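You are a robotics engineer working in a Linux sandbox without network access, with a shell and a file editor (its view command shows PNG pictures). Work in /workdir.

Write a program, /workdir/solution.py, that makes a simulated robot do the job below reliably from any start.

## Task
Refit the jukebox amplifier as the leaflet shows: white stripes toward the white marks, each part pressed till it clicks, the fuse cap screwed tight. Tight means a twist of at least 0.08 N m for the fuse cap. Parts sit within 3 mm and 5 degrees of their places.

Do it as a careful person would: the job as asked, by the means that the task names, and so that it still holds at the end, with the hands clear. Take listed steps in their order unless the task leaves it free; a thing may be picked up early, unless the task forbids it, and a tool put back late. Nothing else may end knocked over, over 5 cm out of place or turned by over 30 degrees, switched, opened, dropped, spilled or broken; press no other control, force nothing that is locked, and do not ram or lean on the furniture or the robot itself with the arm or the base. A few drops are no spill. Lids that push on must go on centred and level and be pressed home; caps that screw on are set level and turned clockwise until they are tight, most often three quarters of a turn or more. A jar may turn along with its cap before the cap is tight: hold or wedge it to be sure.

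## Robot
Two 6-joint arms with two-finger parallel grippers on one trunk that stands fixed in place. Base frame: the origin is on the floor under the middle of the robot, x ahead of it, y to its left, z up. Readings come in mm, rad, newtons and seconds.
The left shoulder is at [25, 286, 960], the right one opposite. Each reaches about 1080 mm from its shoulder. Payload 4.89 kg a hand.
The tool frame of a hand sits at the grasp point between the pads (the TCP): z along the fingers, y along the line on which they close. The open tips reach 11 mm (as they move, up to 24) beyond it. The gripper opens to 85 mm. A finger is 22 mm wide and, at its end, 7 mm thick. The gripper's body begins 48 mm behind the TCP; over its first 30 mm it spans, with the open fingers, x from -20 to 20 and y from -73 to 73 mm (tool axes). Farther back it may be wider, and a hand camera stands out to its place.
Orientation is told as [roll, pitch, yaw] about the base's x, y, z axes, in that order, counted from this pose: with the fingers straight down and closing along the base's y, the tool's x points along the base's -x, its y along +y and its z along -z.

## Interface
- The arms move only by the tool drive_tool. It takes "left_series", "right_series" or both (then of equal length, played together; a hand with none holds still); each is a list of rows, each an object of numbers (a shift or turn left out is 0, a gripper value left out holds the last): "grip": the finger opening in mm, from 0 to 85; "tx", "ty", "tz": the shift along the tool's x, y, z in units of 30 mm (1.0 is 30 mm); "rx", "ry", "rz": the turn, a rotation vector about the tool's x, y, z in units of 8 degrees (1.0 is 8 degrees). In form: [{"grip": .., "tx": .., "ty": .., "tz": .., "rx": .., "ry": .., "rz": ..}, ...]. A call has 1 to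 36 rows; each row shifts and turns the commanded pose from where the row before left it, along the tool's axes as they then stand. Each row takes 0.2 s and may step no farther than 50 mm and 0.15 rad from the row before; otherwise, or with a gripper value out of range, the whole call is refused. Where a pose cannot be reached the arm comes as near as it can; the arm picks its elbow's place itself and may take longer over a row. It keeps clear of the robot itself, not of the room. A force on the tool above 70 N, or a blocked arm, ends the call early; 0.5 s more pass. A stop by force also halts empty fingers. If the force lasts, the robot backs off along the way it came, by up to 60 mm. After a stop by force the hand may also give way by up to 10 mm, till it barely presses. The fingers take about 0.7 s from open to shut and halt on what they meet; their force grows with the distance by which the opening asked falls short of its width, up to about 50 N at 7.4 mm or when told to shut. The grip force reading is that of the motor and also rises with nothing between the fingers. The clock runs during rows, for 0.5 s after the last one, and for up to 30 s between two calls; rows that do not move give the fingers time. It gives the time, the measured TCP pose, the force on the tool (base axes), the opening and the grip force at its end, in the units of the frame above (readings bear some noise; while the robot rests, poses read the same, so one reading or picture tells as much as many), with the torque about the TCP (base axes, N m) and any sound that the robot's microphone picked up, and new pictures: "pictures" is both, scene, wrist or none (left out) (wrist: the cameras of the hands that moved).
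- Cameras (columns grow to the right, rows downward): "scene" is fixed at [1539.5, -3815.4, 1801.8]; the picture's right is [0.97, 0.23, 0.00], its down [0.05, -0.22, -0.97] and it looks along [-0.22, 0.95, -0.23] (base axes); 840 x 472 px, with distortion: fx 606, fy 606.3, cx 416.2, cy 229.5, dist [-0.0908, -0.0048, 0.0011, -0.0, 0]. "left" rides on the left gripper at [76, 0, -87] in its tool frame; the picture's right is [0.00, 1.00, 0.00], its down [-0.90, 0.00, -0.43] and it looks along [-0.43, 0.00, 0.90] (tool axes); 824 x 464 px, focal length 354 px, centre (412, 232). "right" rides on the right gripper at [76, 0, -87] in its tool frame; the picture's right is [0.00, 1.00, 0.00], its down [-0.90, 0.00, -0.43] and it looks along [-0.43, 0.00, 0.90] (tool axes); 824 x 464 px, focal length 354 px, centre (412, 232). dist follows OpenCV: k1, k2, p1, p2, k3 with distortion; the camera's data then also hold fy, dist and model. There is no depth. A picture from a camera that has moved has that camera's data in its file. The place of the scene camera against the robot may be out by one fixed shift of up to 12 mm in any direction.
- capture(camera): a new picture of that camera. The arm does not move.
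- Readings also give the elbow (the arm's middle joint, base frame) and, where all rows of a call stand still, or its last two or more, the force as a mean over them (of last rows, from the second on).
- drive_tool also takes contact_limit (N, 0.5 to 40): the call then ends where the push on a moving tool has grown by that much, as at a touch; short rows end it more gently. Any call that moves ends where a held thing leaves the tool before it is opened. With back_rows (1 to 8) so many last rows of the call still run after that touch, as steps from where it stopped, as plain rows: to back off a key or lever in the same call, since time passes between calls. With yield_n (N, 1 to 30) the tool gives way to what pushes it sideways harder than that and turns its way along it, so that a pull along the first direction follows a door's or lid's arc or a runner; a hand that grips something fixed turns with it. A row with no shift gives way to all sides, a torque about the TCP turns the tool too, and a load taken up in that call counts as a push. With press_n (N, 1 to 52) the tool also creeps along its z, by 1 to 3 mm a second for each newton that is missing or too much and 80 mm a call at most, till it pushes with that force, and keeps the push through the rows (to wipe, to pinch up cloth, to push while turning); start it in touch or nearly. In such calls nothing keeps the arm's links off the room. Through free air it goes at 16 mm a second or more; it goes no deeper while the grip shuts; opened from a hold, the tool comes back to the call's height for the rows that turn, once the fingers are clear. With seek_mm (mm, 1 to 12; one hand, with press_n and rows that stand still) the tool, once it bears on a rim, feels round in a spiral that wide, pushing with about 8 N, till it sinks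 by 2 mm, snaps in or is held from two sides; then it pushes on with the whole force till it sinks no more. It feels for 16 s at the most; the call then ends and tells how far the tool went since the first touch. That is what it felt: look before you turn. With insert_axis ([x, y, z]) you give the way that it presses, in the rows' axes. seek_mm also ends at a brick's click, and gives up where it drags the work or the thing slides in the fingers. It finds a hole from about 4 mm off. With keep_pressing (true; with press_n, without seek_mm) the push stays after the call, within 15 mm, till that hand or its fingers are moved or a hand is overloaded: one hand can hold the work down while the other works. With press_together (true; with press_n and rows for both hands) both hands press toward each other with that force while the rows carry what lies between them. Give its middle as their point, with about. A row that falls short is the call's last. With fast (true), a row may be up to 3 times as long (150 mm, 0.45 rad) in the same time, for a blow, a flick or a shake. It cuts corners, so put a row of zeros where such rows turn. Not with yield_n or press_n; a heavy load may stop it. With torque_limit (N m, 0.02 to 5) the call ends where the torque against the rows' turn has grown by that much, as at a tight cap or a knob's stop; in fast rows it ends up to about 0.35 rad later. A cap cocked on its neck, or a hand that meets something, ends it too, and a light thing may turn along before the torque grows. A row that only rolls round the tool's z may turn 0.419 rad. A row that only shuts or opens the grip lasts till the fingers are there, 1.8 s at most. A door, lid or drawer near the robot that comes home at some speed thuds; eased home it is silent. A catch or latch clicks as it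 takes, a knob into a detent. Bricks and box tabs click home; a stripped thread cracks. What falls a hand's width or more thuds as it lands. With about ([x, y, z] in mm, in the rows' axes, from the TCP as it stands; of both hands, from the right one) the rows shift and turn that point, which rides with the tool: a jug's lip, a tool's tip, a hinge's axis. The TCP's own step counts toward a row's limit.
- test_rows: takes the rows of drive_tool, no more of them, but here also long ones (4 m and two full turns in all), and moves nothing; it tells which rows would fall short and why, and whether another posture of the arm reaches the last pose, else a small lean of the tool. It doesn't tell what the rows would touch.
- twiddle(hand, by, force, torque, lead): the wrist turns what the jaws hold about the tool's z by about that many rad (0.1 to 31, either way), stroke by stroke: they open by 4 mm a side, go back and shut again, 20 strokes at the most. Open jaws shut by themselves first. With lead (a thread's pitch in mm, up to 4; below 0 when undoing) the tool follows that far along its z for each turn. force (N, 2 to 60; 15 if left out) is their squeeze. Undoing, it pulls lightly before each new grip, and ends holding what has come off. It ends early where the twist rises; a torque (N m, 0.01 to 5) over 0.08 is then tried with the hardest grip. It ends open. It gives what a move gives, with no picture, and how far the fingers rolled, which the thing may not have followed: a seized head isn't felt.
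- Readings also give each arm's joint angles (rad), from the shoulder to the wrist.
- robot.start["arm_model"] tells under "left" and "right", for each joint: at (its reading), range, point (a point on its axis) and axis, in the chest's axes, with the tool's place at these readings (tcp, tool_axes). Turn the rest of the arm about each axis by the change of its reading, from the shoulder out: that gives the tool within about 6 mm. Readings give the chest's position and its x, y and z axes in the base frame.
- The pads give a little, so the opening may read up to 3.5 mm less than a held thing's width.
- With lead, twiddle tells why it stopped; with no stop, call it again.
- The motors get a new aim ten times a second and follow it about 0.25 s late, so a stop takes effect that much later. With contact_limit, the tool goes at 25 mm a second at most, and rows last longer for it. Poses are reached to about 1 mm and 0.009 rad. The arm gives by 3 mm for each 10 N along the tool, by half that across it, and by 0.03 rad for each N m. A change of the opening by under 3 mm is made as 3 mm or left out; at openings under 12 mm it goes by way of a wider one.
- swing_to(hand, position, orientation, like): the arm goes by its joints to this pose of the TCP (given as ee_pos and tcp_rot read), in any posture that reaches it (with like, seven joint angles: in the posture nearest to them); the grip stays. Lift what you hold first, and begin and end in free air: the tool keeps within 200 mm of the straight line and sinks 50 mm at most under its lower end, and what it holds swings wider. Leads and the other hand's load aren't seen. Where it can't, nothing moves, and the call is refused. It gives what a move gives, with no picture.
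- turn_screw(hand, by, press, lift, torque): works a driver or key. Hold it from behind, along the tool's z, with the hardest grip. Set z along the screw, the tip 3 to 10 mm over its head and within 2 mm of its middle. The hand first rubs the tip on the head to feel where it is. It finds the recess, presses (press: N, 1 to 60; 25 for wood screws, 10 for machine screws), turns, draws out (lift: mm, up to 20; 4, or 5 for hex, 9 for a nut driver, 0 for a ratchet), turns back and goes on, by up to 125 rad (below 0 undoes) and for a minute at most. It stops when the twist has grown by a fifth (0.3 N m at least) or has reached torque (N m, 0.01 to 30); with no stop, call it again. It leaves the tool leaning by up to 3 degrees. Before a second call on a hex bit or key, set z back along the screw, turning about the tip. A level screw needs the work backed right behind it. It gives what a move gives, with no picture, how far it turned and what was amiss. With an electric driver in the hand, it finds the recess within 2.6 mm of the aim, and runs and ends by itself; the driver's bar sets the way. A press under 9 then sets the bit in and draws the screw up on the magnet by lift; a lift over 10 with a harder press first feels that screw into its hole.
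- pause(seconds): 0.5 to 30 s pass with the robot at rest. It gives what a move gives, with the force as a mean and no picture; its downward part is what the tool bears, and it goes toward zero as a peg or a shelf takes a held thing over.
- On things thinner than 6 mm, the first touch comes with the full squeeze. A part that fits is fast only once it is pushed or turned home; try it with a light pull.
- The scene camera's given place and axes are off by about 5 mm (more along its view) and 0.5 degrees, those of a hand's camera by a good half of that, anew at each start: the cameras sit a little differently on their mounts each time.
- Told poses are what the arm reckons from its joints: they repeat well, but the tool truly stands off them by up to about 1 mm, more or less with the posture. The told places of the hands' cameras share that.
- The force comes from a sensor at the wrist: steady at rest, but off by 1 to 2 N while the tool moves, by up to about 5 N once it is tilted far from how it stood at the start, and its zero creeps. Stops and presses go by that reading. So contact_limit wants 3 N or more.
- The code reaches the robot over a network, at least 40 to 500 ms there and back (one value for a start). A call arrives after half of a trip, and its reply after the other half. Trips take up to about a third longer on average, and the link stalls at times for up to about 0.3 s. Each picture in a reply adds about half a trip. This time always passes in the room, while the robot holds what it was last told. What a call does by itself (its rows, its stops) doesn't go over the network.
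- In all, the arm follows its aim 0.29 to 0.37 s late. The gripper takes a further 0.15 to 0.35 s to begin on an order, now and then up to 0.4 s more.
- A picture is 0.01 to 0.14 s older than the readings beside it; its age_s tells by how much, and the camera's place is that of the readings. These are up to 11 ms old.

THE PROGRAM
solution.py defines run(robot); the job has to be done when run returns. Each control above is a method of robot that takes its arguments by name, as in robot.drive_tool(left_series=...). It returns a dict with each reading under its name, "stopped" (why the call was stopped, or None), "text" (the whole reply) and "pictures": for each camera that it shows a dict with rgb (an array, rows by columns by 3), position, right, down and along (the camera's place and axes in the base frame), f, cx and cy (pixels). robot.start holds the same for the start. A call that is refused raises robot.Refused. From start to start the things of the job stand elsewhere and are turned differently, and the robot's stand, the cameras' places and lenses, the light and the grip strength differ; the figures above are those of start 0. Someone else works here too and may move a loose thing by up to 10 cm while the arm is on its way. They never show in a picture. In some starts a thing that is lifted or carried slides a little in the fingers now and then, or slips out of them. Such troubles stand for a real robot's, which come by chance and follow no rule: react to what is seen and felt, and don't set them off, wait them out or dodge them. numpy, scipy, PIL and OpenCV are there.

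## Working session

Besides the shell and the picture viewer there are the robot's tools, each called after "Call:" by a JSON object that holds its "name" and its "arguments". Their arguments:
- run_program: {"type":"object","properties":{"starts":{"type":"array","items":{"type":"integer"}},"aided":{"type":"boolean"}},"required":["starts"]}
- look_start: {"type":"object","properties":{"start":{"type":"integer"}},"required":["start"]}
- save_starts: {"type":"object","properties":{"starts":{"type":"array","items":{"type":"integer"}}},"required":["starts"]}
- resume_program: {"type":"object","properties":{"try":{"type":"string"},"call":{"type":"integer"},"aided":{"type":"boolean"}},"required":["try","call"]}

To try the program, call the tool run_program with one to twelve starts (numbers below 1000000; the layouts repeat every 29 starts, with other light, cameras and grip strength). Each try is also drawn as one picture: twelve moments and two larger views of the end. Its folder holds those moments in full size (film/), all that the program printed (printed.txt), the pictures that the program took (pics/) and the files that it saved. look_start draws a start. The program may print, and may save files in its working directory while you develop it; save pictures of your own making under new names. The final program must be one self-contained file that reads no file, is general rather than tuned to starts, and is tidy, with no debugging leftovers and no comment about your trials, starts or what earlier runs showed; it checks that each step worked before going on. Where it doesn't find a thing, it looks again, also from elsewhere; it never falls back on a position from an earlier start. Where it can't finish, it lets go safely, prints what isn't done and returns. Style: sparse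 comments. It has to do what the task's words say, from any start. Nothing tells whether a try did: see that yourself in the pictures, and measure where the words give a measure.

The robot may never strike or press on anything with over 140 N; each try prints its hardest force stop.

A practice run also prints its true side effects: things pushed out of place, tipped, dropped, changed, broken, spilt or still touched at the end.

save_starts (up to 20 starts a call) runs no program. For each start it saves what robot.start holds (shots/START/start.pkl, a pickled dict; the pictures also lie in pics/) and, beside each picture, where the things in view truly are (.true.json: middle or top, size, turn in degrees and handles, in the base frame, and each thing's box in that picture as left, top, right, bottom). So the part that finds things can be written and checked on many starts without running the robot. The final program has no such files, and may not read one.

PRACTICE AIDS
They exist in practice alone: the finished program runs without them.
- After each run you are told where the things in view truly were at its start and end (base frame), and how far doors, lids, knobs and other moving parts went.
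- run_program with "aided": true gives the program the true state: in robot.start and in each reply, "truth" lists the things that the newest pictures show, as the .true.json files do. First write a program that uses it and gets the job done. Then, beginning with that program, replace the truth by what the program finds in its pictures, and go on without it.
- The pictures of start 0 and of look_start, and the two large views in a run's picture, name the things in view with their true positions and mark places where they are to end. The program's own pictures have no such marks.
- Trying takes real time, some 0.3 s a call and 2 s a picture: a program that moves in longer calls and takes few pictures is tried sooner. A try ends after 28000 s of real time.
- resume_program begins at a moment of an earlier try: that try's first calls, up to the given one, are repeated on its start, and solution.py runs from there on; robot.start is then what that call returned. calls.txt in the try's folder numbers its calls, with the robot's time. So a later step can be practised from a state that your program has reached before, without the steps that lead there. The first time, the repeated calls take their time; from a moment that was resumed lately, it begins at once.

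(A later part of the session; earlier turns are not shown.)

```bash
cd /workdir && cat src/f_plans.py
```

```text
# ---------------------------------------------------------------- planning grasps and poses

BACK_OFF = 55   # from where a hand comes straight at a part
LIFT = 35
FIRST_TURN = 4.2    # of the fuse cap, which starts it on its thread
PLAY = 16       # by how much the fingers open beyond a part's width


@dataclass
class Grasps:
    """Ways to hold a part."""
    pose: np.ndarray    # of the tool, in the part's frame
    width: np.ndarray
    cost: np.ndarray

    def __len__(self):
        return len(self.cost)

    def __getitem__(self, index):
        return Grasps(self.pose[index], self.width[index], self.cost[index])

    def __add__(self, other):
        return Grasps(*(np.concatenate(pair) for pair in zip(vars(self).values(), vars(other).values())))

    def rolled(self, angles, costs=0):
        i, k = combos(np.arange(len(self)), np.arange(len(angles)))
        return Grasps(turn(z=angles)[k] @ self.pose[i], self.width[i], self.cost[i] + (costs + 0 * angles)[k])

    def hands(self, play, back=0, place=np.eye(4)):
        """The spheres of the hands round a part at a place, opened by play and drawn back."""
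        own = np.array([hand_balls(min(round(width + play), 85)) for width in self.width])
        return np.concatenate([apply(place @ self.pose @ shift(z=-back), own[..., :3]), own[..., 3:]], -1)


@cache
def grasps(kind, end, pitches):
    """Grasps from a part's +x side. At pitch 0 the hand comes from the given end, and those that keep to it cost least."""
    pitch, s, dip = (a[:, None] for a in combos(np.radians(pitches), np.arange(-12, kind.length + 13), (2, 4, 7, 11)))
    slant = pitch if end == 'top' else np.pi - pitch
    sin, cos, z = np.sin(slant), np.cos(slant), np.arange(0.25, kind.length, 0.5)
    beyond = (dip - 11 * np.abs(cos)) / np.maximum(sin, 0.01)
    behind = (z - s) * cos + beyond
    on_pad = np.minimum(11 - np.abs((z - s) * sin), np.minimum(behind, 37 - behind))
    width = 2 * (kind.radius(z) * (on_pad > -1.5)).max(1, keepdims=True)
    contact = ((on_pad > 0) & (2 * kind.radius(z) > np.maximum(width - 0.6, 1.4 * kind.girth))).sum(1) / 2
    pitch, s, dip, slant, beyond, width = (a[:, 0] for a in (pitch, s, dip, slant, beyond, width))
    pose = shift(z=s) @ turn(y=np.pi + slant) @ shift(z=beyond - tip(width))

    corners = apply(pose, vector(np.array([-11, 11]), 0, tip(width)[:, None]))[..., 2] - kind.split
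    spare = corners.min(1) if end == 'top' else -corners.max(1)
    cost = np.maximum(12 - contact, 0) / 6 + np.interp(dip, (2, 4, 11), (1.6, 0.6, 0)) + np.abs(spare - 1.5) / 20 + np.clip(1 - spare, 0, 8) / 2
    cost += np.interp(pitch / DEG, (0, 16, 45, 70, 90, 135), (0, 3, 0.2, 0, 0.2, 4))
    found = Grasps(pose, width, cost)[(contact >= 3.5) & (np.abs(beyond) < 16)]
    found = found[gap_to_balls(found.hands(0)[:, -14:], kind.balls()) > 2]
    return found + Grasps(found.pose @ turn(z=np.pi), found.width, found.cost)


def top_grasps(kind):
    sets = [grasps(kind, 'top', (pitch,)) for pitch in (0, 8, 16)]
    best = [found[found.cost < found.cost.min() + 0.8] for found in sets]
    return best[0][:len(best[0]) // 2] + best[1] + best[2]


def end_to_end(kind):
    """Grasps of a short part by its two ends, from its +x side."""
    lean, aside, dip, roll = combos(np.arange(-45, 46, 9) * DEG, np.arange(-8, 9, 2), (0, 2, 4, 8), (0, np.pi))
    pose = (shift(y=aside, z=kind.length / 2) @ turn(z=lean) @ turn(y=-np.pi / 2) @ turn(z=np.pi / 2 + roll)
            @ shift(z=dip - tip(min(kind.length, 85))))
    found = Grasps(pose, 0 * lean + kind.length, 8 + np.abs(aside) / 6 + np.abs(lean) - np.minimum(dip, 4) / 3)
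    return found[found.width < 72]


def fingertips(tools, opening):
    """The corners of the fingers' ends."""
    x, side, thick = combos((-11, 0, 11), (-1, 1), (0, 7.5))
    opening = np.minimum(opening, 85)[..., None]
    return apply(tools, vector(x, side * (opening / 2 + thick), tip(opening)))


def lowest_tip(tools, opening):
    return fingertips(tools, opening)[..., 2].min(-1)


def cheapest(costs, test, limit=3000):
    """Yields the indices that pass a test, the cheapest first."""
    order = np.argsort(costs, kind='stable')[:min(np.isfinite(costs).sum(), limit)]
    for k in range(0, len(order), 50):
        yield from order[k:k + 50][test(order[k:k + 50])]


def strain(q):
    """A cost for postures near the arm's limits, and for those that reach round to the other arm's side."""
    limits = (np.maximum(0.4 - np.minimum(q - JOINTS_LOW, JOINTS_HIGH - q), 0) * [2, 2, 1, 2, 2, 1]).sum(-1)
    return limits + 8 * np.maximum(q[..., 0] - 0.3, 0) * np.maximum(q[..., 4] - 1.6, 0)


class Planner(Mover):
    """Chooses where to look from, and how and where to hold things."""

    def travel(self, arm, q):
        return 0.1 * norm((q - arm.q) * [2, 2, 2, 1, 1, 0.5], axis=-1) + strain(q)

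    def lookout(self, arm, target, along, distance, roll):
        """The cost and the tool pose of the view that comes nearest to the one asked."""
        tilt, azimuth, rolls, far = combos(np.arange(1, 62, 10) * DEG, circle(12), circle(16), (1, 1.15, 1.4))
        ray = vector(np.sin(tilt) * np.cos(azimuth), np.sin(tilt) * np.sin(azimuth), -np.cos(tilt))
        poses = aimed(target, ray, distance * far, rolls)
        q = arm.chain.joints(poses)
        cost = 3 * norm(ray - unit(along), axis=1) + 2 * (far - 1) + self.travel(arm, q)
        if roll is not None:
            cost += np.abs(wrap(rolls - roll))

        def good(i):
            seen = self.scene.grid is None or self.scene.in_sight((poses[i] @ EYE)[:, :3, 3], target)
            return seen & (self.room(arm, arm.balls(q[i], 85)) > 20)

        return next(((cost[i], poses[i]) for i in cheapest(cost, good)), (np.inf, None))

    def seating_paths(self, arm, seat, tools):
        """Joint angles over a seat and at it, and whether the arm gets there."""
        return arm.reaches(shift(z=np.array([seat.mouth - seat.z + 15, 0, -12])) @ tools[:, None])

    def seatable(self, arm, seat, any_roll=True):
        """The grasps from which an arm can fit a part."""
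        base, rolls = top_grasps(seat.kind), circle(24)
        if seat.kind is FUSE_CAP:
            base = base[base.pose[:, 2, 2] < -0.999]
        found, home = base.rolled(rolls), self.scene.chassis @ seat.pose()
        q, good = self.seating_paths(arm, seat, home @ found.pose)
        good &= (q[:, 0, 2] > JOINTS_LOW[2] + 0.1) & (np.abs(q[:, 0, 5]) < JOINTS_HIGH[5] - 0.2)
        if good.any():
            links = arm.chain.forward(q[good, 1])[1]
            good[good] = self.room(arm, np.concatenate([found[good].hands(8, 0, home), links], 1)) > 1.4
        return base[good.reshape(len(base), -1).any(1)].rolled(rolls) if any_roll else found[good]

    def seating(self, arm, seat):
        """The tool pose that has the arm's load at home, or None."""
        yaws = circle(72)[[36]] if arm.load.stripe_seen else circle(72)
        tools = self.scene.chassis @ seat.pose() @ turn(z=yaws) @ inv(arm.load.pose)
        q, good = self.seating_paths(arm, seat, tools)
        good &= tools[:, 2, 2] < -np.cos((4 if seat.kind is FUSE_CAP else 22) * DEG)
        if not good.any():
            return None
        gaps = self.room(arm, arm.balls(q[good, 1], arm.held_width + 8, loaded=False))
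        cost = self.travel(arm, q[good, 0]) - np.minimum(gaps, 12) / 8
        if seat.kind is FUSE_CAP:
            cost += 3 * np.maximum(FIRST_TURN + 0.3 - arm.roll_left(q[good, 0]), 0)
        return tools[good][np.argmin(cost + 100 * (gaps < -0.5))] if gaps.max() > -0.5 else None

    def plan_pick(self, part, seatable):
        """The cost, the arm, the grasp and the fingers' play for picking up a part, or None."""
        options = []
        for arm in self.arms:
            if part.upright:
                found = seatable[arm] + top_grasps(part.kind).rolled(circle(24), 4)
            else:
                end = 'foot' if len(seatable[self.other(arm)]) else 'top'
                up = np.arctan2(part.pose[2, 1], part.pose[2, 0])
                leans = np.arange(-40, 41, 5) * DEG if part.lies else circle(18)
                found = grasps(part.kind, end, (45, 60, 75, 90, 105, 120, 135))
                found = found.rolled(up + leans, 2 * np.abs(leans) * part.lies)
                found.cost += 0.4 * ((found.pose[:, 2, 0] > 0) == (end == 'top'))
                found += end_to_end(part.kind).rolled(np.array([up]))
                found.cost += 2 * (end == 'top')
            options += [(cost, arm, *rest) for cost, *rest in self.picks(arm, part, found)]
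        return min(options, key=lambda option: option[0], default=None)

    def picks(self, arm, part, found):
        """Yields the best of some grasps for wide fingers, for narrow ones, and for ones that push loose things aside."""
        found = found[lowest_tip(part.pose @ found.pose, found.width) > self.scene.table + 0.4]
        tools = (part.pose @ found.pose)[:, None]
        q, good = arm.reaches(np.concatenate([tools @ shift(z=np.array([-BACK_OFF, -15, 0])), shift(z=LIFT) @ tools], 1))
        if not good.any():
            return
        found, q = found[good], q[good, :3]
        costs = found.cost + self.travel(arm, q[:, 0])
        for play, margin, squeeze, extra in ((PLAY, 2, 0, 0), (8, 1.5, 0, 1), (5, 1, 0, 2), (5, 1, 3.5, 4)):
            def clear(i):
                hands = np.stack([found[i].hands(play, back, part.pose) for back in (BACK_OFF, 15, 0)], 1)
                balls = np.concatenate([hands, arm.chain.forward(q[i])[1]], 2)
                return (self.room(arm, balls, [part], squeeze, margin) > margin).all(1)

            tips = fingertips(part.pose @ found.pose, found.width + play)
            free = self.gaps(np.pad(tips, ((0, 0), (0, 0), (0, 1))), [part], squeeze, margin) > margin
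            for i in itertools.islice(cheapest(np.where(free, costs, np.inf), clear), 1):
                yield costs[i] + extra, found[i], play
                if costs[i] < costs.min() + 1:
                    return

    def plan_drag(self, part):
        """The arm, the pose of its shut fingertips on a lying part, and a pull that gives the part more room."""
        scene, kind, balls = self.scene, part.kind, part.balls()
        along = unit(part.pose[:3, 2] * [1, 1, 0])
        place = frame(part.centre + kind.radius(kind.length / 2) * UP, np.column_stack([along, np.cross(UP, along), UP]))
        pulls = vector(*combos((-50, -30, 0, 30, 50), (-16, 0, 16)), 0) @ place[:3, :3].T
        free = (scene.bare | scene.covered(part.solids(), 8)) & ~scene.covered(scene.furniture(), 0)
        way = balls[:, :3] + pulls[:, None, None] * np.array([0, 0.5, 1])[:, None, None]
        room = sample(scene.distance_from(~free), scene.grid.cells(way)) - balls[:, 3]
        far = np.min([norm((part.centre + pulls - arm.chain.base)[:, :2], axis=1) for arm in self.arms], axis=0)
        cost = np.maximum(far - 880, 0) / 8 - np.minimum(room[:, 2], 25).mean(1) + 100 * (norm(pulls, axis=1) < 1)
        cost += 3 * np.maximum(np.minimum(room[0, 0].min(), 0) - room.min((1, 2)), 0)

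        lean, pitch, yaw, aside = combos(np.arange(-40, 41, 10) * DEG, np.arange(-45, 46, 15) * DEG, circle(4), (0, -3, 3))
        tools = turn(x=lean) @ turn(y=pitch) @ turn(z=yaw) @ DOWN
        tips = fingertips(tools, np.zeros(1))
        low = tips[..., 2:] < tips[..., 2:].min(1, keepdims=True) + 0.5
        flat = (lean == 0) & (pitch == 0)
        tools = place @ shift(y=aside * flat) @ frame(-(tips * low).sum(1) / low.sum(1)) @ tools
        for pull in pulls[np.argsort(cost)[:4]]:
            for arm in self.arms:
                q, good = arm.reaches(frame([LIFT * UP, 0 * UP, pull, pull + LIFT * UP]) @ tools[:, None])
                tilt = np.where(good, np.abs(lean) + np.abs(pitch) + np.abs(aside) / 10, np.inf)
                for i in cheapest(tilt, lambda i: (self.room(arm, arm.balls(q[i], 0), [part]) > 1).all(1)):
                    return arm, tools[i], pull
        raise Failed('the part cannot be reached')

    def spots(self, count, low, high):
        """Random poses over the table, and costs that favour those low over its bare middle."""
        scene = self.scene
        inland = scene.distance_from(~scene.top)
        rows, columns = np.nonzero(inland > 30)
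        k = self.random.integers(len(rows), size=count)
        cell, height = (rows[k], columns[k]), self.random.uniform(low, high, count)
        cost = height / 150 + np.maximum(120 - inland[cell], 0) / 80 + 1.0 * scene.covered(scene.furniture(), 30)[cell]
        axes = Rotation.from_quat(self.random.normal(size=(count, 4))).as_matrix()
        return frame(scene.grid.point(*cell) + height[:, None] * UP, axes), cost

    def room_between(self, giver, wanted):
        """The least gap between the hands while the other one takes the giver's load by each grasp."""
        held = Grasps(inv(giver.load.pose)[None], np.array([giver.held_width]), np.zeros(1))
        pairs = [(wanted.hands(*way), held.hands(0)[0]) for way in ((PLAY, 15), (PLAY, 0), (0, 0))]
        pairs += [(wanted.hands(0), held.hands(10, back)[0]) for back in (0, 15)]
        return np.min([gap_to_balls(*pair) for pair in pairs], axis=0)

    def plan_hand_over(self, giver, wanted):
        """The giver's tool pose and the grasp by which the other hand takes its load, or None."""
        taker, held = self.other(giver), inv(giver.load.pose)
        crosswise = 0.3 * np.abs(wanted.pose[:, :3, 1] @ held[:3, 1])
        roomy = list(itertools.islice(cheapest(wanted.cost + crosswise, lambda i: self.room_between(giver, wanted[i]) > 2), 60))
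        if not roomy:
            return None
        roomy = wanted[np.array(roomy)]
        roomy.cost -= np.minimum(self.room_between(giver, roomy), 8) / 8
        poses, cost = self.spots(40000, 50, 320)
        poses, grasp = poses @ shift(z=-giver.load.kind.length / 2), roomy[self.random.integers(len(roomy), size=len(cost))]
        keep = (np.maximum((poses @ held)[:, 2, 2], (poses @ grasp.pose)[:, 2, 2]) < 0.2)
        poses, grasp, cost = poses[keep], grasp[keep], cost[keep]
        way = shift(z=np.array([0, -BACK_OFF]))
        qg, good_giver = giver.reaches((poses @ held)[:, None] @ way)
        qt, good_taker = taker.reaches((poses @ grasp.pose)[:, None] @ way)
        cost = np.where(good_giver & good_taker, cost + grasp.cost + self.travel(giver, qg[:, 0]) + strain(qt[:, 0]), np.inf)

        def clear(i):
            a, b = giver.balls(qg[i]), taker.balls(qt[i], roomy.width.max() + PLAY)
            apart = np.minimum(*(gap_to_balls(one[..., -len(LINK_RADII):, :], two) for one, two in ((a, b), (b, a))))
            return (np.min([self.room(giver, a), self.gaps(b), apart], axis=0) > 18).all(1)

        return next(((poses[i] @ held, grasp[i]) for i in cheapest(cost, clear)), None)

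    def plan_showing(self, holder):
        """Poses for the holder and for the other hand, whose camera sees the load as the holder rolls it."""
        viewer = self.other(holder)
        poses, cost = self.spots(4000, 120, 330)
        q = holder.chain.joints(poses)
        q[:, 5] = 0 * q[:, 5] + holder.q[5]
        spun = np.repeat(q[:, None], 10, 1)
        spun[..., 5] = circle(10)
        cost = np.where(poses[:, 2, 2] < 0.1, cost + 3 * self.travel(holder, q), np.inf)
        azimuth, rise, roll = combos(circle(12), (5 * DEG, 20 * DEG), circle(12))
        for i in itertools.islice(cheapest(cost, lambda i: (self.room(holder, holder.balls(spun[i])) > 15).all(1)), 30):
            tool, swept = holder.chain.forward(q[i])[0], holder.balls(spun[i]).reshape(-1, 4)
            ray = -vector(np.cos(azimuth) * np.cos(rise), np.sin(azimuth) * np.cos(rise), np.sin(rise)) @ tool[:3, :3].T
            target = apply(tool @ holder.load.pose, [0, 0, 0.4 * holder.load.kind.length])
            views = aimed(target, ray, 155, roll)
            qv = viewer.chain.joints(views)

            def clear(k):
                balls = viewer.balls(qv[k], 85)
                return np.minimum(self.gaps(balls), gap_to_balls(balls, swept)) > 14

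            for k in cheapest(np.where(ray[:, 2] < -0.5, ray[:, 2] + self.travel(viewer, qv), np.inf), clear):
                return tool, views[k]
        raise Failed('no place to look the part over')

    def plan_put_down(self, arm):
        """The tool pose that rests the load on bare table, in both arms' reach if it can be."""
        scene, load = self.scene, arm.load
        poses, cost = self.spots(30000, 0, 0)
        room = sample(scene.distance_from(~scene.bare), scene.grid.cells(poses[:, :3, 3])) - load.kind.length / 2
        far = np.max([norm((poses[:, :3, 3] - a.chain.base)[:, :2], axis=1) for a in self.arms], axis=0)
        yaw, roll = self.random.uniform(-np.pi, np.pi, (2, len(cost)))
        off = self.random.choice([0, 0, 0, 0, -1, 1], len(cost)) * self.random.uniform(0, 1.2, len(cost))
        pitch = off + (0 if load.kind.flat else np.pi / 2)
        poses = frame(poses[:, :3, 3]) @ turn(z=yaw) @ turn(y=pitch) @ turn(z=roll) @ shift(z=-load.kind.length / 2)
        z, r = np.transpose(load.kind.profile)
        lowest = (poses[:, 2, 3, None] + z * np.cos(pitch)[:, None] - r * np.abs(np.sin(pitch))[:, None]).min(1)
        tools = shift(z=scene.table - lowest) @ poses @ inv(load.pose)
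        drop = np.maximum(scene.table + 1 - lowest_tip(tools, np.array([arm.held_width])), 0)
        tools = shift(z=drop) @ tools
        q, good = arm.reaches(np.stack([shift(z=LIFT) @ tools, tools, tools @ shift(z=-BACK_OFF)], 1))
        cost += np.maximum(far - 800, 0) / 50 + np.maximum(50 - room, 0) / 20 + 8 * np.abs(off) + drop / 2 + 2 * tools[:, 2, 2]
        cost = np.where(good & (room > 5) & (tools[:, 2, 2] < -0.6), cost + self.travel(arm, q[:, 0]), np.inf)

        def clear(i):
            return (self.room(arm, arm.balls(q[i], arm.held_width + 12, loaded=False), floor=2) > 2).all(1)

        return next((tools[i] for i in cheapest(cost, clear)), None)
```

```bash
cd /workdir && cat src/g_job.py
```

```text
# ---------------------------------------------------------------- the job

ATTEMPTS = 12
HARDEST_PUSH = 56


class Fitter(Planner):
    """Finds the parts, carries them from hand to hand and fits them."""

    # Looking

    def look(self, wishes, arms=None):
        """Takes a view for each (target, direction, distance, roll), with the arm that suits it best."""
        plans = []
        for wish in wishes:
            options = [(*self.lookout(arm, *wish), arm) for arm in arms or self.arms]
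            plans.append(min(options, key=lambda option: option[0]))
        views = []
        for arm in self.arms:
            for pose in [pose for _, pose, chosen in plans if chosen is arm and pose is not None]:
                self.park(self.other(arm))
                self.ready(arm, 85)
                self.go(arm, pose)
                views.append(self.picture(arm))
        return views

    def bearing(self):
        return np.arctan2(*self.scene.bench()[1::-1, 1])

    def overview(self, tilt=0):
        bench = self.scene.bench()
        places = [(-260, -170), (-260, 70), (-30, 70), (-30, -170), (200, -170), (200, 70), (430, 70), (430, -170)]
        along = unit(tilt * bench[:3, 1] - UP)
        return self.look([(apply(bench, [*place, 0]), along, 400, self.bearing()) for place in places])

    def find_chassis(self, views):
        """Finds the chassis, and on it the true places of both hand cameras."""
        scene = self.scene
        scene.grid = None
        scene.chassis, match = spot_chassis(views, scene.table)
        if match < 0.3:
            views += self.look([(vector(700, y, scene.table), -UP, 450, 0) for y in (-500, -170, 170, 500)])
            scene.chassis, match = spot_chassis(views, scene.table)
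        views += self.overview()
        scene.lay_out(views, calibrate(views, spot_chassis(views, scene.table)[0])[0])
        close, ahead = [], self.bearing()
        for arm in self.arms:
            wishes = [(apply(scene.bench(), [-30, -20, 60]), vector(np.cos(ahead + side), np.sin(ahead + side), 0) * lean - UP,
                       distance, ahead + roll)
                      for distance, lean, side, roll in ((270, 0, 0, 0), (200, 0.35, 0, np.pi / 2), (190, 0.45, np.pi / 2, np.pi),
                                                         (200, 0.35, 0, -np.pi / 2), (170, 0.45, -np.pi / 2, 0))]
            close += self.look(wishes, [arm])
        chassis, sightings = calibrate(views + close, scene.chassis)
        if min(sightings.values()) < 4:
            raise Failed('a camera does not see the sockets')
        del close
        scene.lay_out(views, chassis)
        scene.find_parts(views)

    def take_stock(self, tilt):
        views = self.overview(tilt)
        self.scene.lay_out(views, self.scene.chassis)
        self.scene.find_parts(views)

    def look_closely(self, part):
        """Two near views of a part, from its two ends if it lies."""
        along = unit(part.pose[:3, 2 if part.lies else 0] * [1, 1, 0])
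        arm = min(self.arms, key=lambda arm: norm(part.centre - arm.chain.base))
        return self.look([(part.centre, 0.55 * side * along - UP, 175, None) for side in (-1, 1)], [arm])

    def locate(self, part):
        """Refits a resting part and its neighbours from near by, and gives its rating."""
        scene, views = self.scene, self.look_closely(part)
        scene.refresh(views, part.centre)
        rating = scene.rate(views, part, (-5, -3, 0, 3, 5))
        if rating < LIKELY:
            scene.parts.remove(part)
            scene.mistaken.append(part)
            raise Failed('it is not where it was seen')
        for other in scene.parts:
            if other is not part and gap_to_balls(other.balls(), part.balls()) < 40:
                before = other.pose
                if scene.rate(views, other) < LIKELY:
                    other.pose = before
        scene.map_clutter()
        return rating

    def height_in(self, seat):
        """How far above home a part stands in its seat."""
        part = self.scene.seated(seat)
        x, score = fit_outline(seat.kind, self.look_closely(part), lambda x, _: shift(*x) @ part.pose, [0.8, 0.8, 4], part.sunk)
        if score < LIKELY:
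            raise Failed('it does not stand in its place')
        return x[2]

    def roll_to(self, arm, eye, azimuth):
        """Rolls a hand till the eye sees it from an azimuth about the tool's z."""
        rolls = np.linspace(JOINTS_LOW[5], JOINTS_HIGH[5], 240) - arm.q[5]
        q = arm.q + np.outer(rolls, np.eye(6)[5])
        x, y, _ = apply(inv(arm.chain.forward(q)[0]), [eye])[:, 0].T
        best = rolls[np.abs(wrap(np.arctan2(y, x) - azimuth)).argmin()]
        sense = np.sign((inv(arm.chain.forward(q[0])[0]) @ arm.chain.forward(q[1])[0])[1, 0])
        steps = np.linspace(0, sense * best, int(abs(best) / 0.3) + 2)[1:]
        self.follow(arm, arm.aim @ turn(z=np.r_[steps, steps[-1]]))

    def inspect(self, holder):
        """Shows the load to the other hand's camera, to learn how it sits in the fingers."""
        viewer, load = self.other(holder), holder.load
        stand, lookout = self.plan_showing(holder)
        self.go(holder, stand)
        self.ready(viewer, 85)
        self.go(viewer, lookout)
        eye, views = (viewer.measured @ EYE)[:3, 3], []
        for azimuth in (90, 180, -90, 0) if load.kind.keyed else (90, -90):
            self.roll_to(holder, eye, azimuth * DEG)
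            views.append(self.picture(viewer))
        if fit_held(holder, views + [self.picture(holder)]) < LIKELY:
            raise Failed('the hand does not hold what it should')
        if load.kind.keyed:
            load.pose = load.pose @ turn(z=find_stripe(holder, views))
            self.roll_to(holder, eye, np.arctan2(*load.pose[1::-1, 0]))
            load.pose = load.pose @ turn(z=centre_stripe(holder, self.picture(viewer)))
            load.stripe_seen = True
        self.park(viewer)

    # Picking up and passing on

    def hold(self, arm, part, width):
        """Shuts the fingers on a part and checks that they have it."""
        self.grip(arm, 0)
        if not -5 < arm.opening - width < 3.5:
            self.grip(arm, width + 10)
            self.straight(arm, arm.aim @ shift(z=-BACK_OFF), 10)
            raise Failed('the fingers missed it')
        pose = inv(arm.measured) @ part.pose
        arm.load, arm.held_width = Part(part.kind, centred(pose, part.kind, width), 0, part.stripe_seen), width

    def release(self, arm, play):
        arm.load = None
        self.grip(arm, arm.held_width + play)

    def approach(self, arm, pose, slack=2.5):
        """Goes straight to a pose and stops at a touch."""
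        if not self.straight(arm, pose, 8, contact_limit=6) and norm(arm.measured[:3, 3] - pose[:3, 3]) > slack:
            self.straight(arm, pose @ shift(z=-BACK_OFF))
            raise Failed('something is in the way')

    def drag(self, part):
        arm, pose, pull = self.plan_drag(part)
        self.ready(arm, 0)
        self.go(arm, shift(z=LIFT) @ pose)
        if not self.straight(arm, shift(z=-3) @ pose, 3, contact_limit=3):
            self.straight(arm, shift(z=-1) @ arm.aim)
        self.straight(arm, frame(pull) @ arm.aim, 3)
        self.straight(arm, shift(z=LIFT) @ arm.aim, 4)

    def pick(self, seat, seatable):
        """Picks up a part for a seat, and gives the arm that holds it."""
        scene, drags = self.scene, 0
        for doubt in (0.7, 0.6, 0.5, 0.4, 0.3):
            parts = [part for part in scene.parts if part.kind is seat.kind]
            if not parts:
                scene.mistaken = []
                raise Failed('none is in sight')
            part = max(parts, key=lambda part: min(self.gaps(part.balls(), [part], floor=40), 15))
            rating = self.locate(part)
            plan = self.plan_pick(part, seatable)
            on_table = part.centre[2] < scene.table + part.kind.girth + 8
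            if part.lies and on_table and (not plan or plan[0] > 10 + 3 * drags):
                self.drag(part)
                self.take_stock(0)
                drags += 1
                continue
            if not plan:
                raise Failed('it cannot be reached')
            _, arm, grasp, play = plan
            tool = part.pose @ grasp.pose
            self.ready(arm, grasp.width + play)
            self.go(arm, tool @ shift(z=-BACK_OFF))
            if scene.still_there(self.picture(arm), part) > doubt * rating:
                self.approach(arm, tool)
                self.hold(arm, part, grasp.width)
                scene.remove(part)
                self.straight(arm, shift(z=LIFT) @ arm.aim, 10)
                return arm
        raise Failed('it cannot be picked up')

    def hand_over(self, giver, wanted):
        """Passes the load to the other hand by one of the wanted grasps; tells whether there was a way to."""
        taker = self.other(giver)
        for _ in range(3):
            plan = len(wanted) and self.plan_hand_over(giver, wanted)
            if not plan:
                return False
            meeting, grasp = plan
            self.go(giver, meeting)
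            self.ready(taker, grasp.width + PLAY)
            self.go(taker, giver.measured @ giver.load.pose @ grasp.pose @ shift(z=-BACK_OFF))
            if 0 < fit_held(giver, [self.picture(giver), self.picture(taker)]) < LIKELY:
                raise Failed('it does not show as it should between the hands')
            part = Part(giver.load.kind, giver.measured @ giver.load.pose, 0, giver.load.stripe_seen)
            if self.room_between(giver, grasp[None])[0] > 1 and taker.reaches((part.pose @ grasp.pose)[None, None])[1][0]:
                self.straight(taker, part.pose @ grasp.pose @ shift(z=-BACK_OFF / 2))
                self.approach(taker, part.pose @ grasp.pose, 1.5)
                self.hold(taker, part, grasp.width)
                self.release(giver, 10)
                self.straight(giver, giver.aim @ shift(z=-BACK_OFF))
                return True
        return False

    def put_down(self, arm):
        pose, load = self.plan_put_down(arm), arm.load
        if pose is None:
            raise Failed('there is no room to put it down')
        self.go(arm, shift(z=LIFT) @ pose)
        self.straight(arm, shift(z=-2) @ pose, 5, contact_limit=3)
        self.release(arm, 12)
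        self.scene.parts.append(Part(load.kind, arm.measured @ load.pose))
        self.scene.bare &= ~self.scene.covered(self.scene.parts[-1].solids(), 2)
        self.straight(arm, arm.aim @ shift(z=-BACK_OFF), 10)

    def fetch(self, seat):
        """Gets a part into a hand that can fit it; gives that arm and its pose with the part at home."""
        kind = seat.kind
        seatable = {arm: self.seatable(arm, seat) for arm in self.arms}
        arm = next((arm for arm in self.arms if arm.load), None) or self.pick(seat, seatable)
        for _ in range(8):
            other = self.other(arm)
            if self.seating(arm, seat) is not None:
                self.inspect(arm)
                if (pose := self.seating(arm, seat)) is not None:
                    return arm, pose
            wanted = self.seatable(other, seat, False) if arm.load.stripe_seen else seatable[other]
            by_foot = grasps(kind, 'foot', (45, 60, 75, 90))
            by_foot = by_foot[(by_foot.cost < by_foot.cost.min() + 1.5) & (not kind.flat)].rolled(circle(8))
            endwise = abs(arm.load.pose[2, 2]) > 0.9
            if self.hand_over(arm, wanted) or (endwise or len(seatable[arm])) and self.hand_over(arm, by_foot):
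                arm = other
            else:
                self.put_down(arm)
                arm = self.pick(seat, seatable)
        raise Failed('no hand gets a fitting hold of it')

    # Fitting

    def push(self, arm, deepest, zero, hardest=HARDEST_PUSH):
        """Pushes down, harder step by step, till something clicks or the tool is too deep; then eases off."""
        clicks = self.clicks
        while self.clicks == clicks and (force := arm.force - zero)[2] < hardest - 3 and arm.measured[2, 3] > deepest:
            if not self.straight(arm, shift(z=-np.clip(0.3 * (hardest - force[2]), 1.5, 5)) @ arm.aim, 2):
                break
        for _ in range(3):
            if (force := arm.force - zero)[2] > 9 or norm(force[:2]) > 6:
                self.straight(arm, shift(*0.12 * force[:2], 0.27 * max(force[2] - 4, 0)) @ arm.aim, 4)

    def lower(self, arm, seat, home):
        """Lets the load down into its seat, feeling for the hole if need be; gives the force reading in free air."""
        top = seat.mouth - seat.z + 15
        self.go(arm, next(pose for pose in shift(z=np.array([max(top, 85), top + 15, top])) @ home
                          if arm.reaches(pose[None, None])[1][0]))
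        view = self.picture(arm)
        if has_slid(arm, view):
            raise Failed('it has slid in the fingers')
        home[:2, 3] += socket_offset(view, self.scene.chassis)
        self.straight(arm, shift(z=top - 5) @ home)
        self.drive(arm, [{}])
        zero, lag = arm.force, (arm.aim - arm.measured)[:3, 3]
        self.straight(arm, shift(*lag[:2], -1) @ home, 3, contact_limit=3.5)
        touch = arm.measured[2, 3]
        if touch > home[2, 3] + 3.5 and seat.kind not in (BULB, FUSE, FUSE_CAP):
            self.push(arm, touch - 2.5, zero, 20)
        if seat.kind is FUSE_CAP or arm.measured[2, 3] > max(home[2, 3] + 3.5, touch - 2.5):
            if self.drive(arm, [{}] * 5, press_n=10, seek_mm=4, insert_axis=list(-home[2, :3])):
                arm.aim = frame((zero - arm.force) * [0.15, 0.15, 0.3]) @ arm.measured
        return zero

    def give_up(self, arm, seat, why):
        self.straight(arm, shift(z=seat.mouth - seat.z + 12) @ arm.aim, 5)
        raise Failed(why)

    def withdraw(self, arm, seat):
        self.straight(arm, shift(z=seat.kind.length - seat.kind.split + 25) @ arm.aim, 10)

    def insert(self, arm, seat, home):
        kind, clicks = seat.kind, self.clicks
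        zero = self.lower(arm, seat, home)
        if kind not in (FUSE, FUSE_CAP) and self.clicks == clicks and arm.measured[2, 3] - home[2, 3] < seat.mouth - seat.z - 2:
            self.push(arm, home[2, 3] - 4, zero)
        height = arm.measured[2, 3] - home[2, 3]
        if self.clicks == clicks and height > (8 if kind is FUSE_CAP else 3.5 if kind is FUSE else -2):
            self.give_up(arm, seat, 'it does not go in')
        if kind is FUSE_CAP:
            self.screw(arm, seat, home)
        else:
            self.release(arm, 8)
        self.withdraw(arm, seat)
        if kind in (FUSE, FUSE_CAP):
            if self.height_in(seat) > 2.5:
                raise Failed('it stands too high')
        elif self.clicks == clicks:
            self.press_on_top(arm, seat, arm.aim)

    def press_on_top(self, arm, seat, above):
        """Presses a part home with the shut fingertips."""
        part = self.scene.seated(seat)
        part.pose = shift(z=self.height_in(seat)) @ part.pose
        clicks, top = self.clicks, apply(part.pose, [0, 0, seat.kind.length])
        pose = frame(top, above[:3, :3]) @ shift(z=-tip(0))
        self.scene.parts.append(part)
        self.ready(arm, 0)
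        self.go(arm, shift(z=18) @ pose)
        zero = arm.force
        self.straight(arm, shift(z=-3) @ pose, 3, contact_limit=4)
        self.push(arm, pose[2, 3] - 12, zero)
        self.straight(arm, shift(z=30) @ pose)
        if self.clicks == clicks:
            raise Failed('it does not click home')
        self.scene.parts.remove(part)

    def screw(self, arm, seat, home):
        """Starts the cap on its thread without letting go, tries it with a pull, and twists it tight."""
        rolls = np.linspace(0, min(arm.roll_left(arm.q), FIRST_TURN), 13)[1:]
        self.follow(arm, arm.aim @ turn(z=rolls), press_n=5, torque_limit=0.2)
        started = arm.measured
        self.straight(arm, shift(z=9) @ arm.aim, 2, contact_limit=10)
        if arm.measured[2, 3] > started[2, 3] + 2:
            self.give_up(arm, seat, 'it does not catch the thread')
        self.release(arm, 8)
        self.settle(arm)
        self.straight(arm, started)
        for _ in range(5):
            reply = self.take(self.robot.twiddle(hand=arm.name, by=12, force=20, torque=0.2, lead=1.5))
            arm.aim = arm.measured
            if 'twist' in str(reply['stopped']):
                return
        self.withdraw(arm, seat)
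        raise Failed('it does not get tight')

    def start_afresh(self, attempt):
        """Gets the arms apart after a failure, and looks the table over again if no part is in hand."""
        holder = next((arm for arm in self.arms if arm.load), None)
        for arm in (*self.arms, *self.arms):
            if arm is not holder:
                self.park(arm)
        if not holder:
            self.take_stock(0.3 * (attempt % 3 - 1))
        elif attempt % 3 == 0:
            self.put_down(holder)

    def fit(self, seat):
        for attempt in range(ATTEMPTS):
            try:
                if attempt:
                    self.start_afresh(attempt)
                arm, home = self.fetch(seat)
                self.insert(arm, seat, home)
                self.scene.fitted.append(seat)
                return
            except Failed as trouble:
                print(f'{seat.kind.name}: {trouble}')
        raise Failed(f'the {seat.kind.name} could not be fitted')

    def work(self, views):
        self.find_chassis(views)
        for seat in JOB:
            self.fit(seat)

    def clear_away(self):
        """Puts down what the hands still hold, and takes them away from the work."""
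        for arm in self.arms:
            for step in (self.put_down, self.park) if arm.load else (self.park,):
                try:
                    step(arm)
                except Failed as trouble:
                    print(f'{arm.name} arm: {trouble}')


def run(robot):
    fitter = Fitter(robot, Scene())
    try:
        fitter.work([fitter.view(arm, robot.start['pictures'][arm.name]) for arm in fitter.arms])
    except Failed as trouble:
        print(f'Stopped: {trouble}.')
    fitter.clear_away()
    left = [seat.kind.name for seat in JOB if seat not in fitter.scene.fitted]
    if fitter.pops:
        print('A pop was heard: a fitted part may have come loose.')
    print('Not fitted: ' + ', '.join(left) if left else 'All parts are fitted.')
```

```bash
cd /workdir && cat src/d1_chassis.py src/d2_outline.py src/d4_held.py
```

```text
# ---------------------------------------------------------------- finding the chassis

SOCKETS = ([(vector(x, y, 66.2), 8, 8.75, 1.4) for x, y in OCTAL_SOCKETS]
           + [(vector(x, y, 62.1), 9, 5.9, 0.8) for x, y in SMALL_SOCKETS])


def green(view):
    light, red, blue = cv2.split(view.tone)
    return (red < -0.06) & (red > -0.35) & (blue < 0.03) & (blue > -0.18) & (light > 4.1)


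def wooden(view):
    light, red, blue = cv2.split(view.tone)
    return (red - blue > 0.15) & (red > 0) & (red < 0.5) & (light > 4.2)


def spot_chassis(views, table):
    """The rough pose of the chassis, by its green deck, and how well that matches."""
    def deck(x, y):
        outside = np.maximum(np.abs(x) - 150, np.abs(y) - 95)
        pattern = (outside < 0) - 0.5 * ((outside > 10) & (outside < 40))
        pattern[(np.abs(np.abs(x) - 105) < 35) & (np.abs(y - 60) < 25)] = -2
        for (sx, sy, _), _, ring, _ in SOCKETS:
            pattern[np.hypot(x - sx, y - sy) < 2 * ring] = -3
        return pattern / np.abs(pattern).sum()

    grid = Grid(shift(650, 0, table), 650, 1000, 5)
    return grid.peak(*grid.search([grid.vote(views, DECK + 6, green)], deck, 230, circle(120)))


def sight_sockets(view, chassis, reach):
    """The (place on the chassis, pixel) of each socket whose ring of holes shows within reach of its place."""
    sightings = []
    for centre, holes, ring, hole in SOCKETS:
        pose = chassis @ frame(centre)
        area, stamp = (Grid(pose, ring * 1.3 + extra, ring * 1.3 + extra, 0.25) for extra in (reach, 0))
        if view.flatten(view.clear, stamp).min() < 1:
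            continue
        angles = (np.arange(holes)[:, None, None] + 0.5) * 2 * np.pi / holes
        distance = np.hypot(stamp.x - ring * np.cos(angles), stamp.y - ring * np.sin(angles)).min(0)
        pixel = norm(view.camera[:3, 3] - pose[:3, 3]) / view.focal
        pattern = blur(np.float32(distance > hole), 0.6 * pixel / 0.25)
        match = cv2.matchTemplate(view.flatten(view.tone, area)[..., 0], pattern, cv2.TM_CCOEFF_NORMED)
        _, best, _, (i, j) = cv2.minMaxLoc(match)
        if best > 0.7 and 0 < min(i, j) and max(i, j) < len(match) - 1:
            fine = [(a - c) / (2 * (a + c - 2 * b)) for a, b, c in (match[j, i - 1:i + 2], match[j - 1:j + 2, i])]
            offset = (np.add((i, j), fine) - (len(match) - 1) / 2) * 0.25
            sightings.append((centre, view.project(apply(pose, [*offset, 0]))))
    return sightings


def calibrate(views, chassis):
    """Fits the chassis pose and corrects the cameras' mounts; gives the pose and the sightings that agree, by hand."""
    mounts = {view.hand: view.mount for view in views}

    def errors(x, seen):
        for k, mount in enumerate(mounts.values()):
            mount[:] = x[4 + 6 * k:10 + 6 * k]
        pose = chassis @ shift(*x[:3]) @ turn(z=x[3])
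        misses = [view.project(apply(pose, places)) - pixels for view, places, pixels in seen]
        return np.r_[np.ravel(np.vstack(misses)), x[2] / 20, x[4:] / np.tile([6] * 3 + [0.02] * 3, len(mounts))]

    for reach in (13, 9, 3):
        seen = [(view, *map(np.array, zip(*found))) for view in views if (found := sight_sockets(view, chassis, reach))]
        if not seen:
            raise Failed('the sockets do not show')
        fit = least_squares(errors, np.r_[np.zeros(4), *mounts.values()], args=(seen,), loss='soft_l1', f_scale=0.6,
                            x_scale='jac')
        hands = np.concatenate([[view.hand] * len(places) for view, places, _ in seen])
        good = norm(errors(fit.x, seen)[:2 * len(hands)].reshape(-1, 2), axis=1) < 1.2
        chassis = chassis @ shift(*fit.x[:3]) @ turn(z=fit.x[3])
    return chassis, {hand: good[hands == hand].sum() for hand in mounts}


# ---------------------------------------------------------------- fitting a part's outline

def shows(kind, points, eye):
    """Which points of a part the part itself does not hide from the eye."""
    ray = points[:, None] + unit(eye - points)[:, None] * np.geomspace(1.5, 100, 14)[:, None]
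    within = (ray[..., 2] > kind.pins + 0.1) & (ray[..., 2] < kind.length - 0.1)
    return ~(within & (norm(ray[..., :2], axis=-1) < kind.radius(ray[..., 2]) - 0.25)).any(1)


def outline(kind, eye, sunk=0):
    """Points on the edges that a part shows to an eye, and their tangents, in the part's frame."""
    z = np.arange(kind.pins + 0.75, kind.length, 1.5)
    r, flare = kind.radius(z), (kind.radius(z + 0.2) - kind.radius(z - 0.2)) / 0.4
    cosine = (r + flare * (eye[2] - z)) / max(np.hypot(*eye[:2]), 1e-3)
    z, r, flare, cosine = (np.tile(a[np.abs(cosine) < 1], 2) for a in (z, r, flare, cosine))
    a = np.arctan2(eye[1], eye[0]) + np.arccos(cosine) * np.repeat([1, -1], len(z) // 2)
    points, tangents = [vector(r * np.cos(a), r * np.sin(a), z)], [vector(flare * np.cos(a), flare * np.sin(a), 1)]
    rims = [(z, kind.width(z - 0.01, z + 0.01) / 2) for z in {kind.pins, *(end for end, _ in kind.zones)}]
    for z, r in rims + list(kind.rings):
        a = circle(int(4 * r))
        points.append(vector(r * np.cos(a), r * np.sin(a), z))
        tangents.append(vector(-np.sin(a), np.cos(a), 0))
    points, tangents = np.vstack(points), np.vstack(tangents)
    inner = (norm(points[:, :2], axis=1) < kind.radius(points[:, 2]) - 1) & (points[:, 2] % kind.length > 0)
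    shown = (shows(kind, points, eye) | inner & (points[:, :2] @ eye[:2] > 0)) & (points[:, 2] >= sunk)
    return points[shown], tangents[shown]


def edges_across(view, pixels, normals, offsets):
    """From 0 to 1: how sharp an edge the picture has at each offset along each normal, and square to it."""
    spots = pixels[:, None] + normals[:, None] * offsets[:, None]
    across, along = (norm((sample(view.tone, spots + step) - sample(view.tone, spots - step)) * [0.5, 0.35, 0.35], axis=-1)
                     for step in (normals[:, None], normals[:, None, ::-1] * [1, -1]))
    strength = np.maximum(across - 0.7 * along, 0)
    crest = (strength / (ndimage.maximum_filter1d(strength, 7) + 1e-6)) ** 4
    return crest * strength ** 2 / (strength ** 2 + 0.04 ** 2) * sample(view.clear, spots)


def fit_outline(kind, views, place, spread, sunk=0):
    """The x, within about spread of 0, for which the part at place(x, view) best fits the edges, and the fit, 0 to 1."""
    spread = np.asarray(spread, float)
    x, score, offsets = 0 * spread, 0, np.arange(-30, 30.1, 0.5)
    random = np.random.default_rng(0)
    for width in (1.0, 0.3):
        profiles, levers = [], []
        for view in views:
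            pose = place(x, view)
            points, tangents = outline(kind, apply(inv(pose), view.camera[:3, 3]), sunk)
            pixels = view.project(apply(pose, points))
            normals = unit(view.project(apply(pose, points + 0.1 * tangents)) - pixels)[:, ::-1] * [1, -1]
            shown = sample(view.clear, pixels) > 0.99
            moved = [view.project(apply(place(x + step, view), points)) - pixels for step in np.diag(spread / 10)]
            profiles.append(edges_across(view, pixels[shown], normals[shown], offsets))
            levers.append(10 * (np.array(moved) * normals).sum(-1).T[shown])
        profiles, levers = np.vstack(profiles), np.vstack(levers)
        if len(levers) < 20:
            return x, 0
        rows, best, scatter = np.arange(len(levers)), 0 * x, width * np.eye(len(x))
        for _ in range(8):
            soft = ndimage.gaussian_filter1d(profiles, 0.7 + 0.5 * np.sqrt(((levers @ scatter) ** 2).sum(1).mean()))
            tries = np.vstack([best, best + random.normal(size=(300, len(x))) @ scatter.T])
            at = np.clip(np.rint(2 * tries @ levers.T).astype(int) + 60, 0, 120)
            gain = soft[rows, at].mean(1) / soft.max(1).mean() - 0.02 * ((tries + x / spread) ** 2).sum(1)
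            elite = tries[np.argsort(-gain)[:25]]
            best, scatter = elite[:8].mean(0), np.linalg.cholesky(1.3 * np.cov(elite.T) + 1e-6 * np.eye(len(x)))
        at = np.clip(np.rint(2 * levers @ best).astype(int) + 60, 0, 120)
        x, score = x + best * spread, ndimage.maximum_filter1d(profiles, 3)[rows, at].mean()
    return x, score


def fit_part(kind, views, pose, spread, sunk=0):
    """Refits a pose; spread is how far off it may be across and along the part, in tilt, and in height."""
    middle = shift(z=kind.length / 2)
    centre, (aside, tilt, height) = pose @ middle, spread

    def place(x, _=None):
        return shift(*x[:3]) @ centre @ turn(x[3], x[4], 0) @ inv(middle)

    x, score = fit_outline(kind, views, place, [aside, aside, height, tilt, tilt], sunk)
    return place(x), score


def streaks(view, pose):
    """From -1 to 1: how far the picture is streaked lengthwise at a part's foot, as by pins."""
    across = unit(np.cross(pose[:3, 2], view.camera[:3, 3] - pose[:3, 3]))
    points = pose[:3, 3] + np.arange(-1, 9, 0.5)[:, None] * pose[:3, 2] + np.arange(-7, 7, 0.5)[:, None, None] * across
    along, aside = np.square(slope(view.read(view.tone, points)[..., 0]))
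    return np.mean((aside - along) / (aside + along + 0.02 ** 2))


def right_way_round(kind, views, pose):
    """Above 0 if the pins, or the opening, show at the end where they should."""
    if kind is SMALL:
        return 4 * np.mean([streaks(view, pose) - streaks(view, Part(kind, pose).turned_over()) for view in views])
    if not kind.dark:
        return 0
    lights = []
    for z in (kind.dark[0], kind.length - kind.dark[0]):
        outward = np.sign(2 * z - kind.length)
        ring = apply(pose, kind.dark[1] * vector(np.cos(circle(16)), np.sin(circle(16)), 0) + z * UP)
        facing = [outward * unit(view.camera[:3, 3] - ring.mean(0)) @ pose[:3, 2] for view in views]
        if max(facing) < 0.15:
            return 0
        view = views[np.argmax(facing)]
        lights.append(np.percentile(view.read(view.tone, ring)[:, 0], 25))
    return np.tanh(2 * (lights[1] - lights[0]))


def likeness(tone, material):
    middle, spread = np.float32(MATERIALS[material])
    off = np.square((tone - middle) / spread) @ np.float32([1, 1, 1])
    return np.exp(-off * off / 4)


def colour_match(part, views):
    """From 0 to 1: how well the pictures show the part's materials where they belong."""
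    kind = part.kind
    side = np.arange(kind.pins + 1, kind.length, 2)
    lid = np.arange(4, kind.girth - 2, 1.5) if kind.flat else side[:0]
    z, r, up = np.r_[side, 0 * lid + kind.length], np.r_[kind.radius(side), lid], np.r_[0 * side, 0 * lid + 1]
    k, angle = combos(np.arange(len(z)), circle(16))
    z, out, up = z[k], vector(np.cos(angle), np.sin(angle), 0), up[k, None]
    points, normals = r[k, None] * out + z[:, None] * UP, (1 - up) * out + up * UP
    zone = kind.zone(z)
    sums, weights = 0, 0
    for view in views:
        eye, pixels = apply(inv(part.pose), view.camera[:3, 3]), view.project(apply(part.pose, points))
        facing = (normals * unit(eye - points)).sum(1)
        weight = np.maximum(facing, 0) ** 2 * shows(kind, points, eye) * sample(view.clear, pixels)
        tone = sample(view.tone, pixels) - np.outer(sample(view.table_light, np.minimum(pixels / 8, [102, 57])), [1, 0, 0])
        like = np.choose(zone, [likeness(tone, material) for _, material in kind.zones])
        sums, weights = sums + np.bincount(zone, weight * like), weights + np.bincount(zone, weight)
    seen = weights > 0.15 * weights.max()
    return np.exp(np.mean(np.log((sums[seen] + 0.5) / (weights[seen] + 1)))) if seen.any() else 0.5


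# ---------------------------------------------------------------- a part in the hand

def centred(pose, kind, width):
    """A part's pose in the tool frame, as the shutting fingers leave it."""
    middle = shift(z=kind.length / 2)
    axis = pose[:3, 2]
    settled = unit(axis * ([0, 1, 0] if abs(axis[1]) > 0.8 else [1, 0, 1]))
    return frame((pose @ middle)[:3, 3] * [1, 0, 1], (turn(*np.cross(axis, settled)) @ pose)[:3, :3]) @ inv(middle)


def fit_in_hand(arm, views, pose, leeway):
    """Refits the pose of a load that may have slid by about leeway; gives it and how well it fits."""
    pivot = frame(Part(arm.load.kind, pose).centre)

    def in_hand(x):
        return shift(*x[:3]) @ pivot @ turn(*x[3:6]) @ inv(pivot) @ pose

    def place(x, view):
        return shift(*x[6:] * (view.hand != arm.name)) @ view.tools[arm.name] @ in_hand(x)

    x, score = fit_outline(arm.load.kind, views, place, [leeway, 0.3, leeway, 0.01, leeway / 40, 0.01, 1, 1, 1])
    return in_hand(x), score


def search_in_hand(arm, views):
    starts = shift(*combos((-6, 0, 6), (0,), (-6, 0, 6))) @ arm.load.pose
    pose, _ = max((fit_in_hand(arm, views, start, 3.5) for start in starts), key=lambda fit: fit[1])
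    return fit_in_hand(arm, views, pose, 1.5)


def fit_held(arm, views):
    """Brings the pose of an arm's load up to date, and tells how well it fits; 0 if it is hidden."""
    near = fit_in_hand(arm, views, arm.load.pose, 2.8)
    if not near[1]:
        return 0
    far = search_in_hand(arm, views)
    arm.load.pose, score = far if far[1] > near[1] + 0.04 else near
    return score


def has_slid(arm, view):
    """Whether the hand's own camera shows its load clearly better somewhere else."""
    (pose, there), (_, here) = search_in_hand(arm, [view]), fit_in_hand(arm, [view], arm.load.pose, 1)
    sight = unit(arm.load.centre - EYE[:3, 3])
    across = norm(np.cross(Part(arm.load.kind, pose).centre - arm.load.centre, sight))
    return here > 0 and there > here + 0.1 and across > 2


def base_band(arm, view, angles):
    """The brightness round the base of an arm's load at angles from where it faces the camera, and that azimuth."""
    held = view.tools[arm.name] @ arm.load.pose
    facing = np.arctan2(*apply(inv(held), view.camera[:3, 3])[1::-1])
    grey = np.float32(view.rgb.mean(2))

    def band(x, y):
        points = vector(x, y, 0)[:, None] + np.arange(14, 25)[:, None] * UP
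        return np.median(view.read(grey, apply(held @ turn(z=facing), points)), axis=1)

    across = np.arange(-22, 22, 0.1)
    edge = np.abs(ndimage.gaussian_filter1d(band(0, across), 3, order=1))
    middle, half = combos(np.arange(-4, 4, 0.05), np.arange(15.6, 16.7, 0.1))
    middle = middle[(np.interp(middle - half, across, edge) * np.interp(middle + half, across, edge)).argmax()]
    return np.log(band(17 * np.cos(angles), middle + 17 * np.sin(angles)) + 12), facing


def find_stripe(arm, views):
    """The azimuth of the stripe. Glints stay put from view to view as the part rolls, and the stripe does not."""
    angles = np.arange(-55, 56) * DEG
    light, facing = map(np.array, zip(*[base_band(arm, view, angles) for view in views]))
    rise = ndimage.uniform_filter1d(light - np.median(light, axis=0), 13) * np.cos(angles)
    k, i = np.unravel_index(rise.argmax(), rise.shape)
    return facing[k] + angles[i]


def centre_stripe(arm, view):
    """The azimuth of the middle of a stripe that faces the camera, by its two sharp edges."""
    angles = np.arange(-36, 36.1, 0.25) * DEG
    light, facing = base_band(arm, view, angles)
    step = np.exp(light[12:]) - np.exp(light[:-12])
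    first, width = combos(np.arange(len(step) - 88), np.arange(48, 88))
    k = (np.sqrt(np.maximum(step[first], 0) * np.maximum(-step[first + width], 0))).argmax()
    rise, fall = first[k] + 6, first[k] + width[k] + 6
    if light[rise + 8:fall - 8].mean() - light[[rise - 6, fall + 6]].min() < 0.5:
        raise Failed('its stripe does not show')
    return facing + (angles[rise] + angles[fall]) / 2


def socket_offset(view, chassis):
    """How far the sockets, as a view shows them, stand from where they are thought to be."""
    offsets = []
    for place, pixel in sight_sockets(view, chassis, 4):
        point, ray = apply(chassis, place), view.camera[:3, :3] @ [*(pixel - view.centre) / view.focal, 1]
        offsets.append((view.camera[:3, 3] + ray * (point[2] - view.camera[2, 3]) / ray[2] - point)[:2])
    return np.median(offsets, axis=0) if offsets else 0
```

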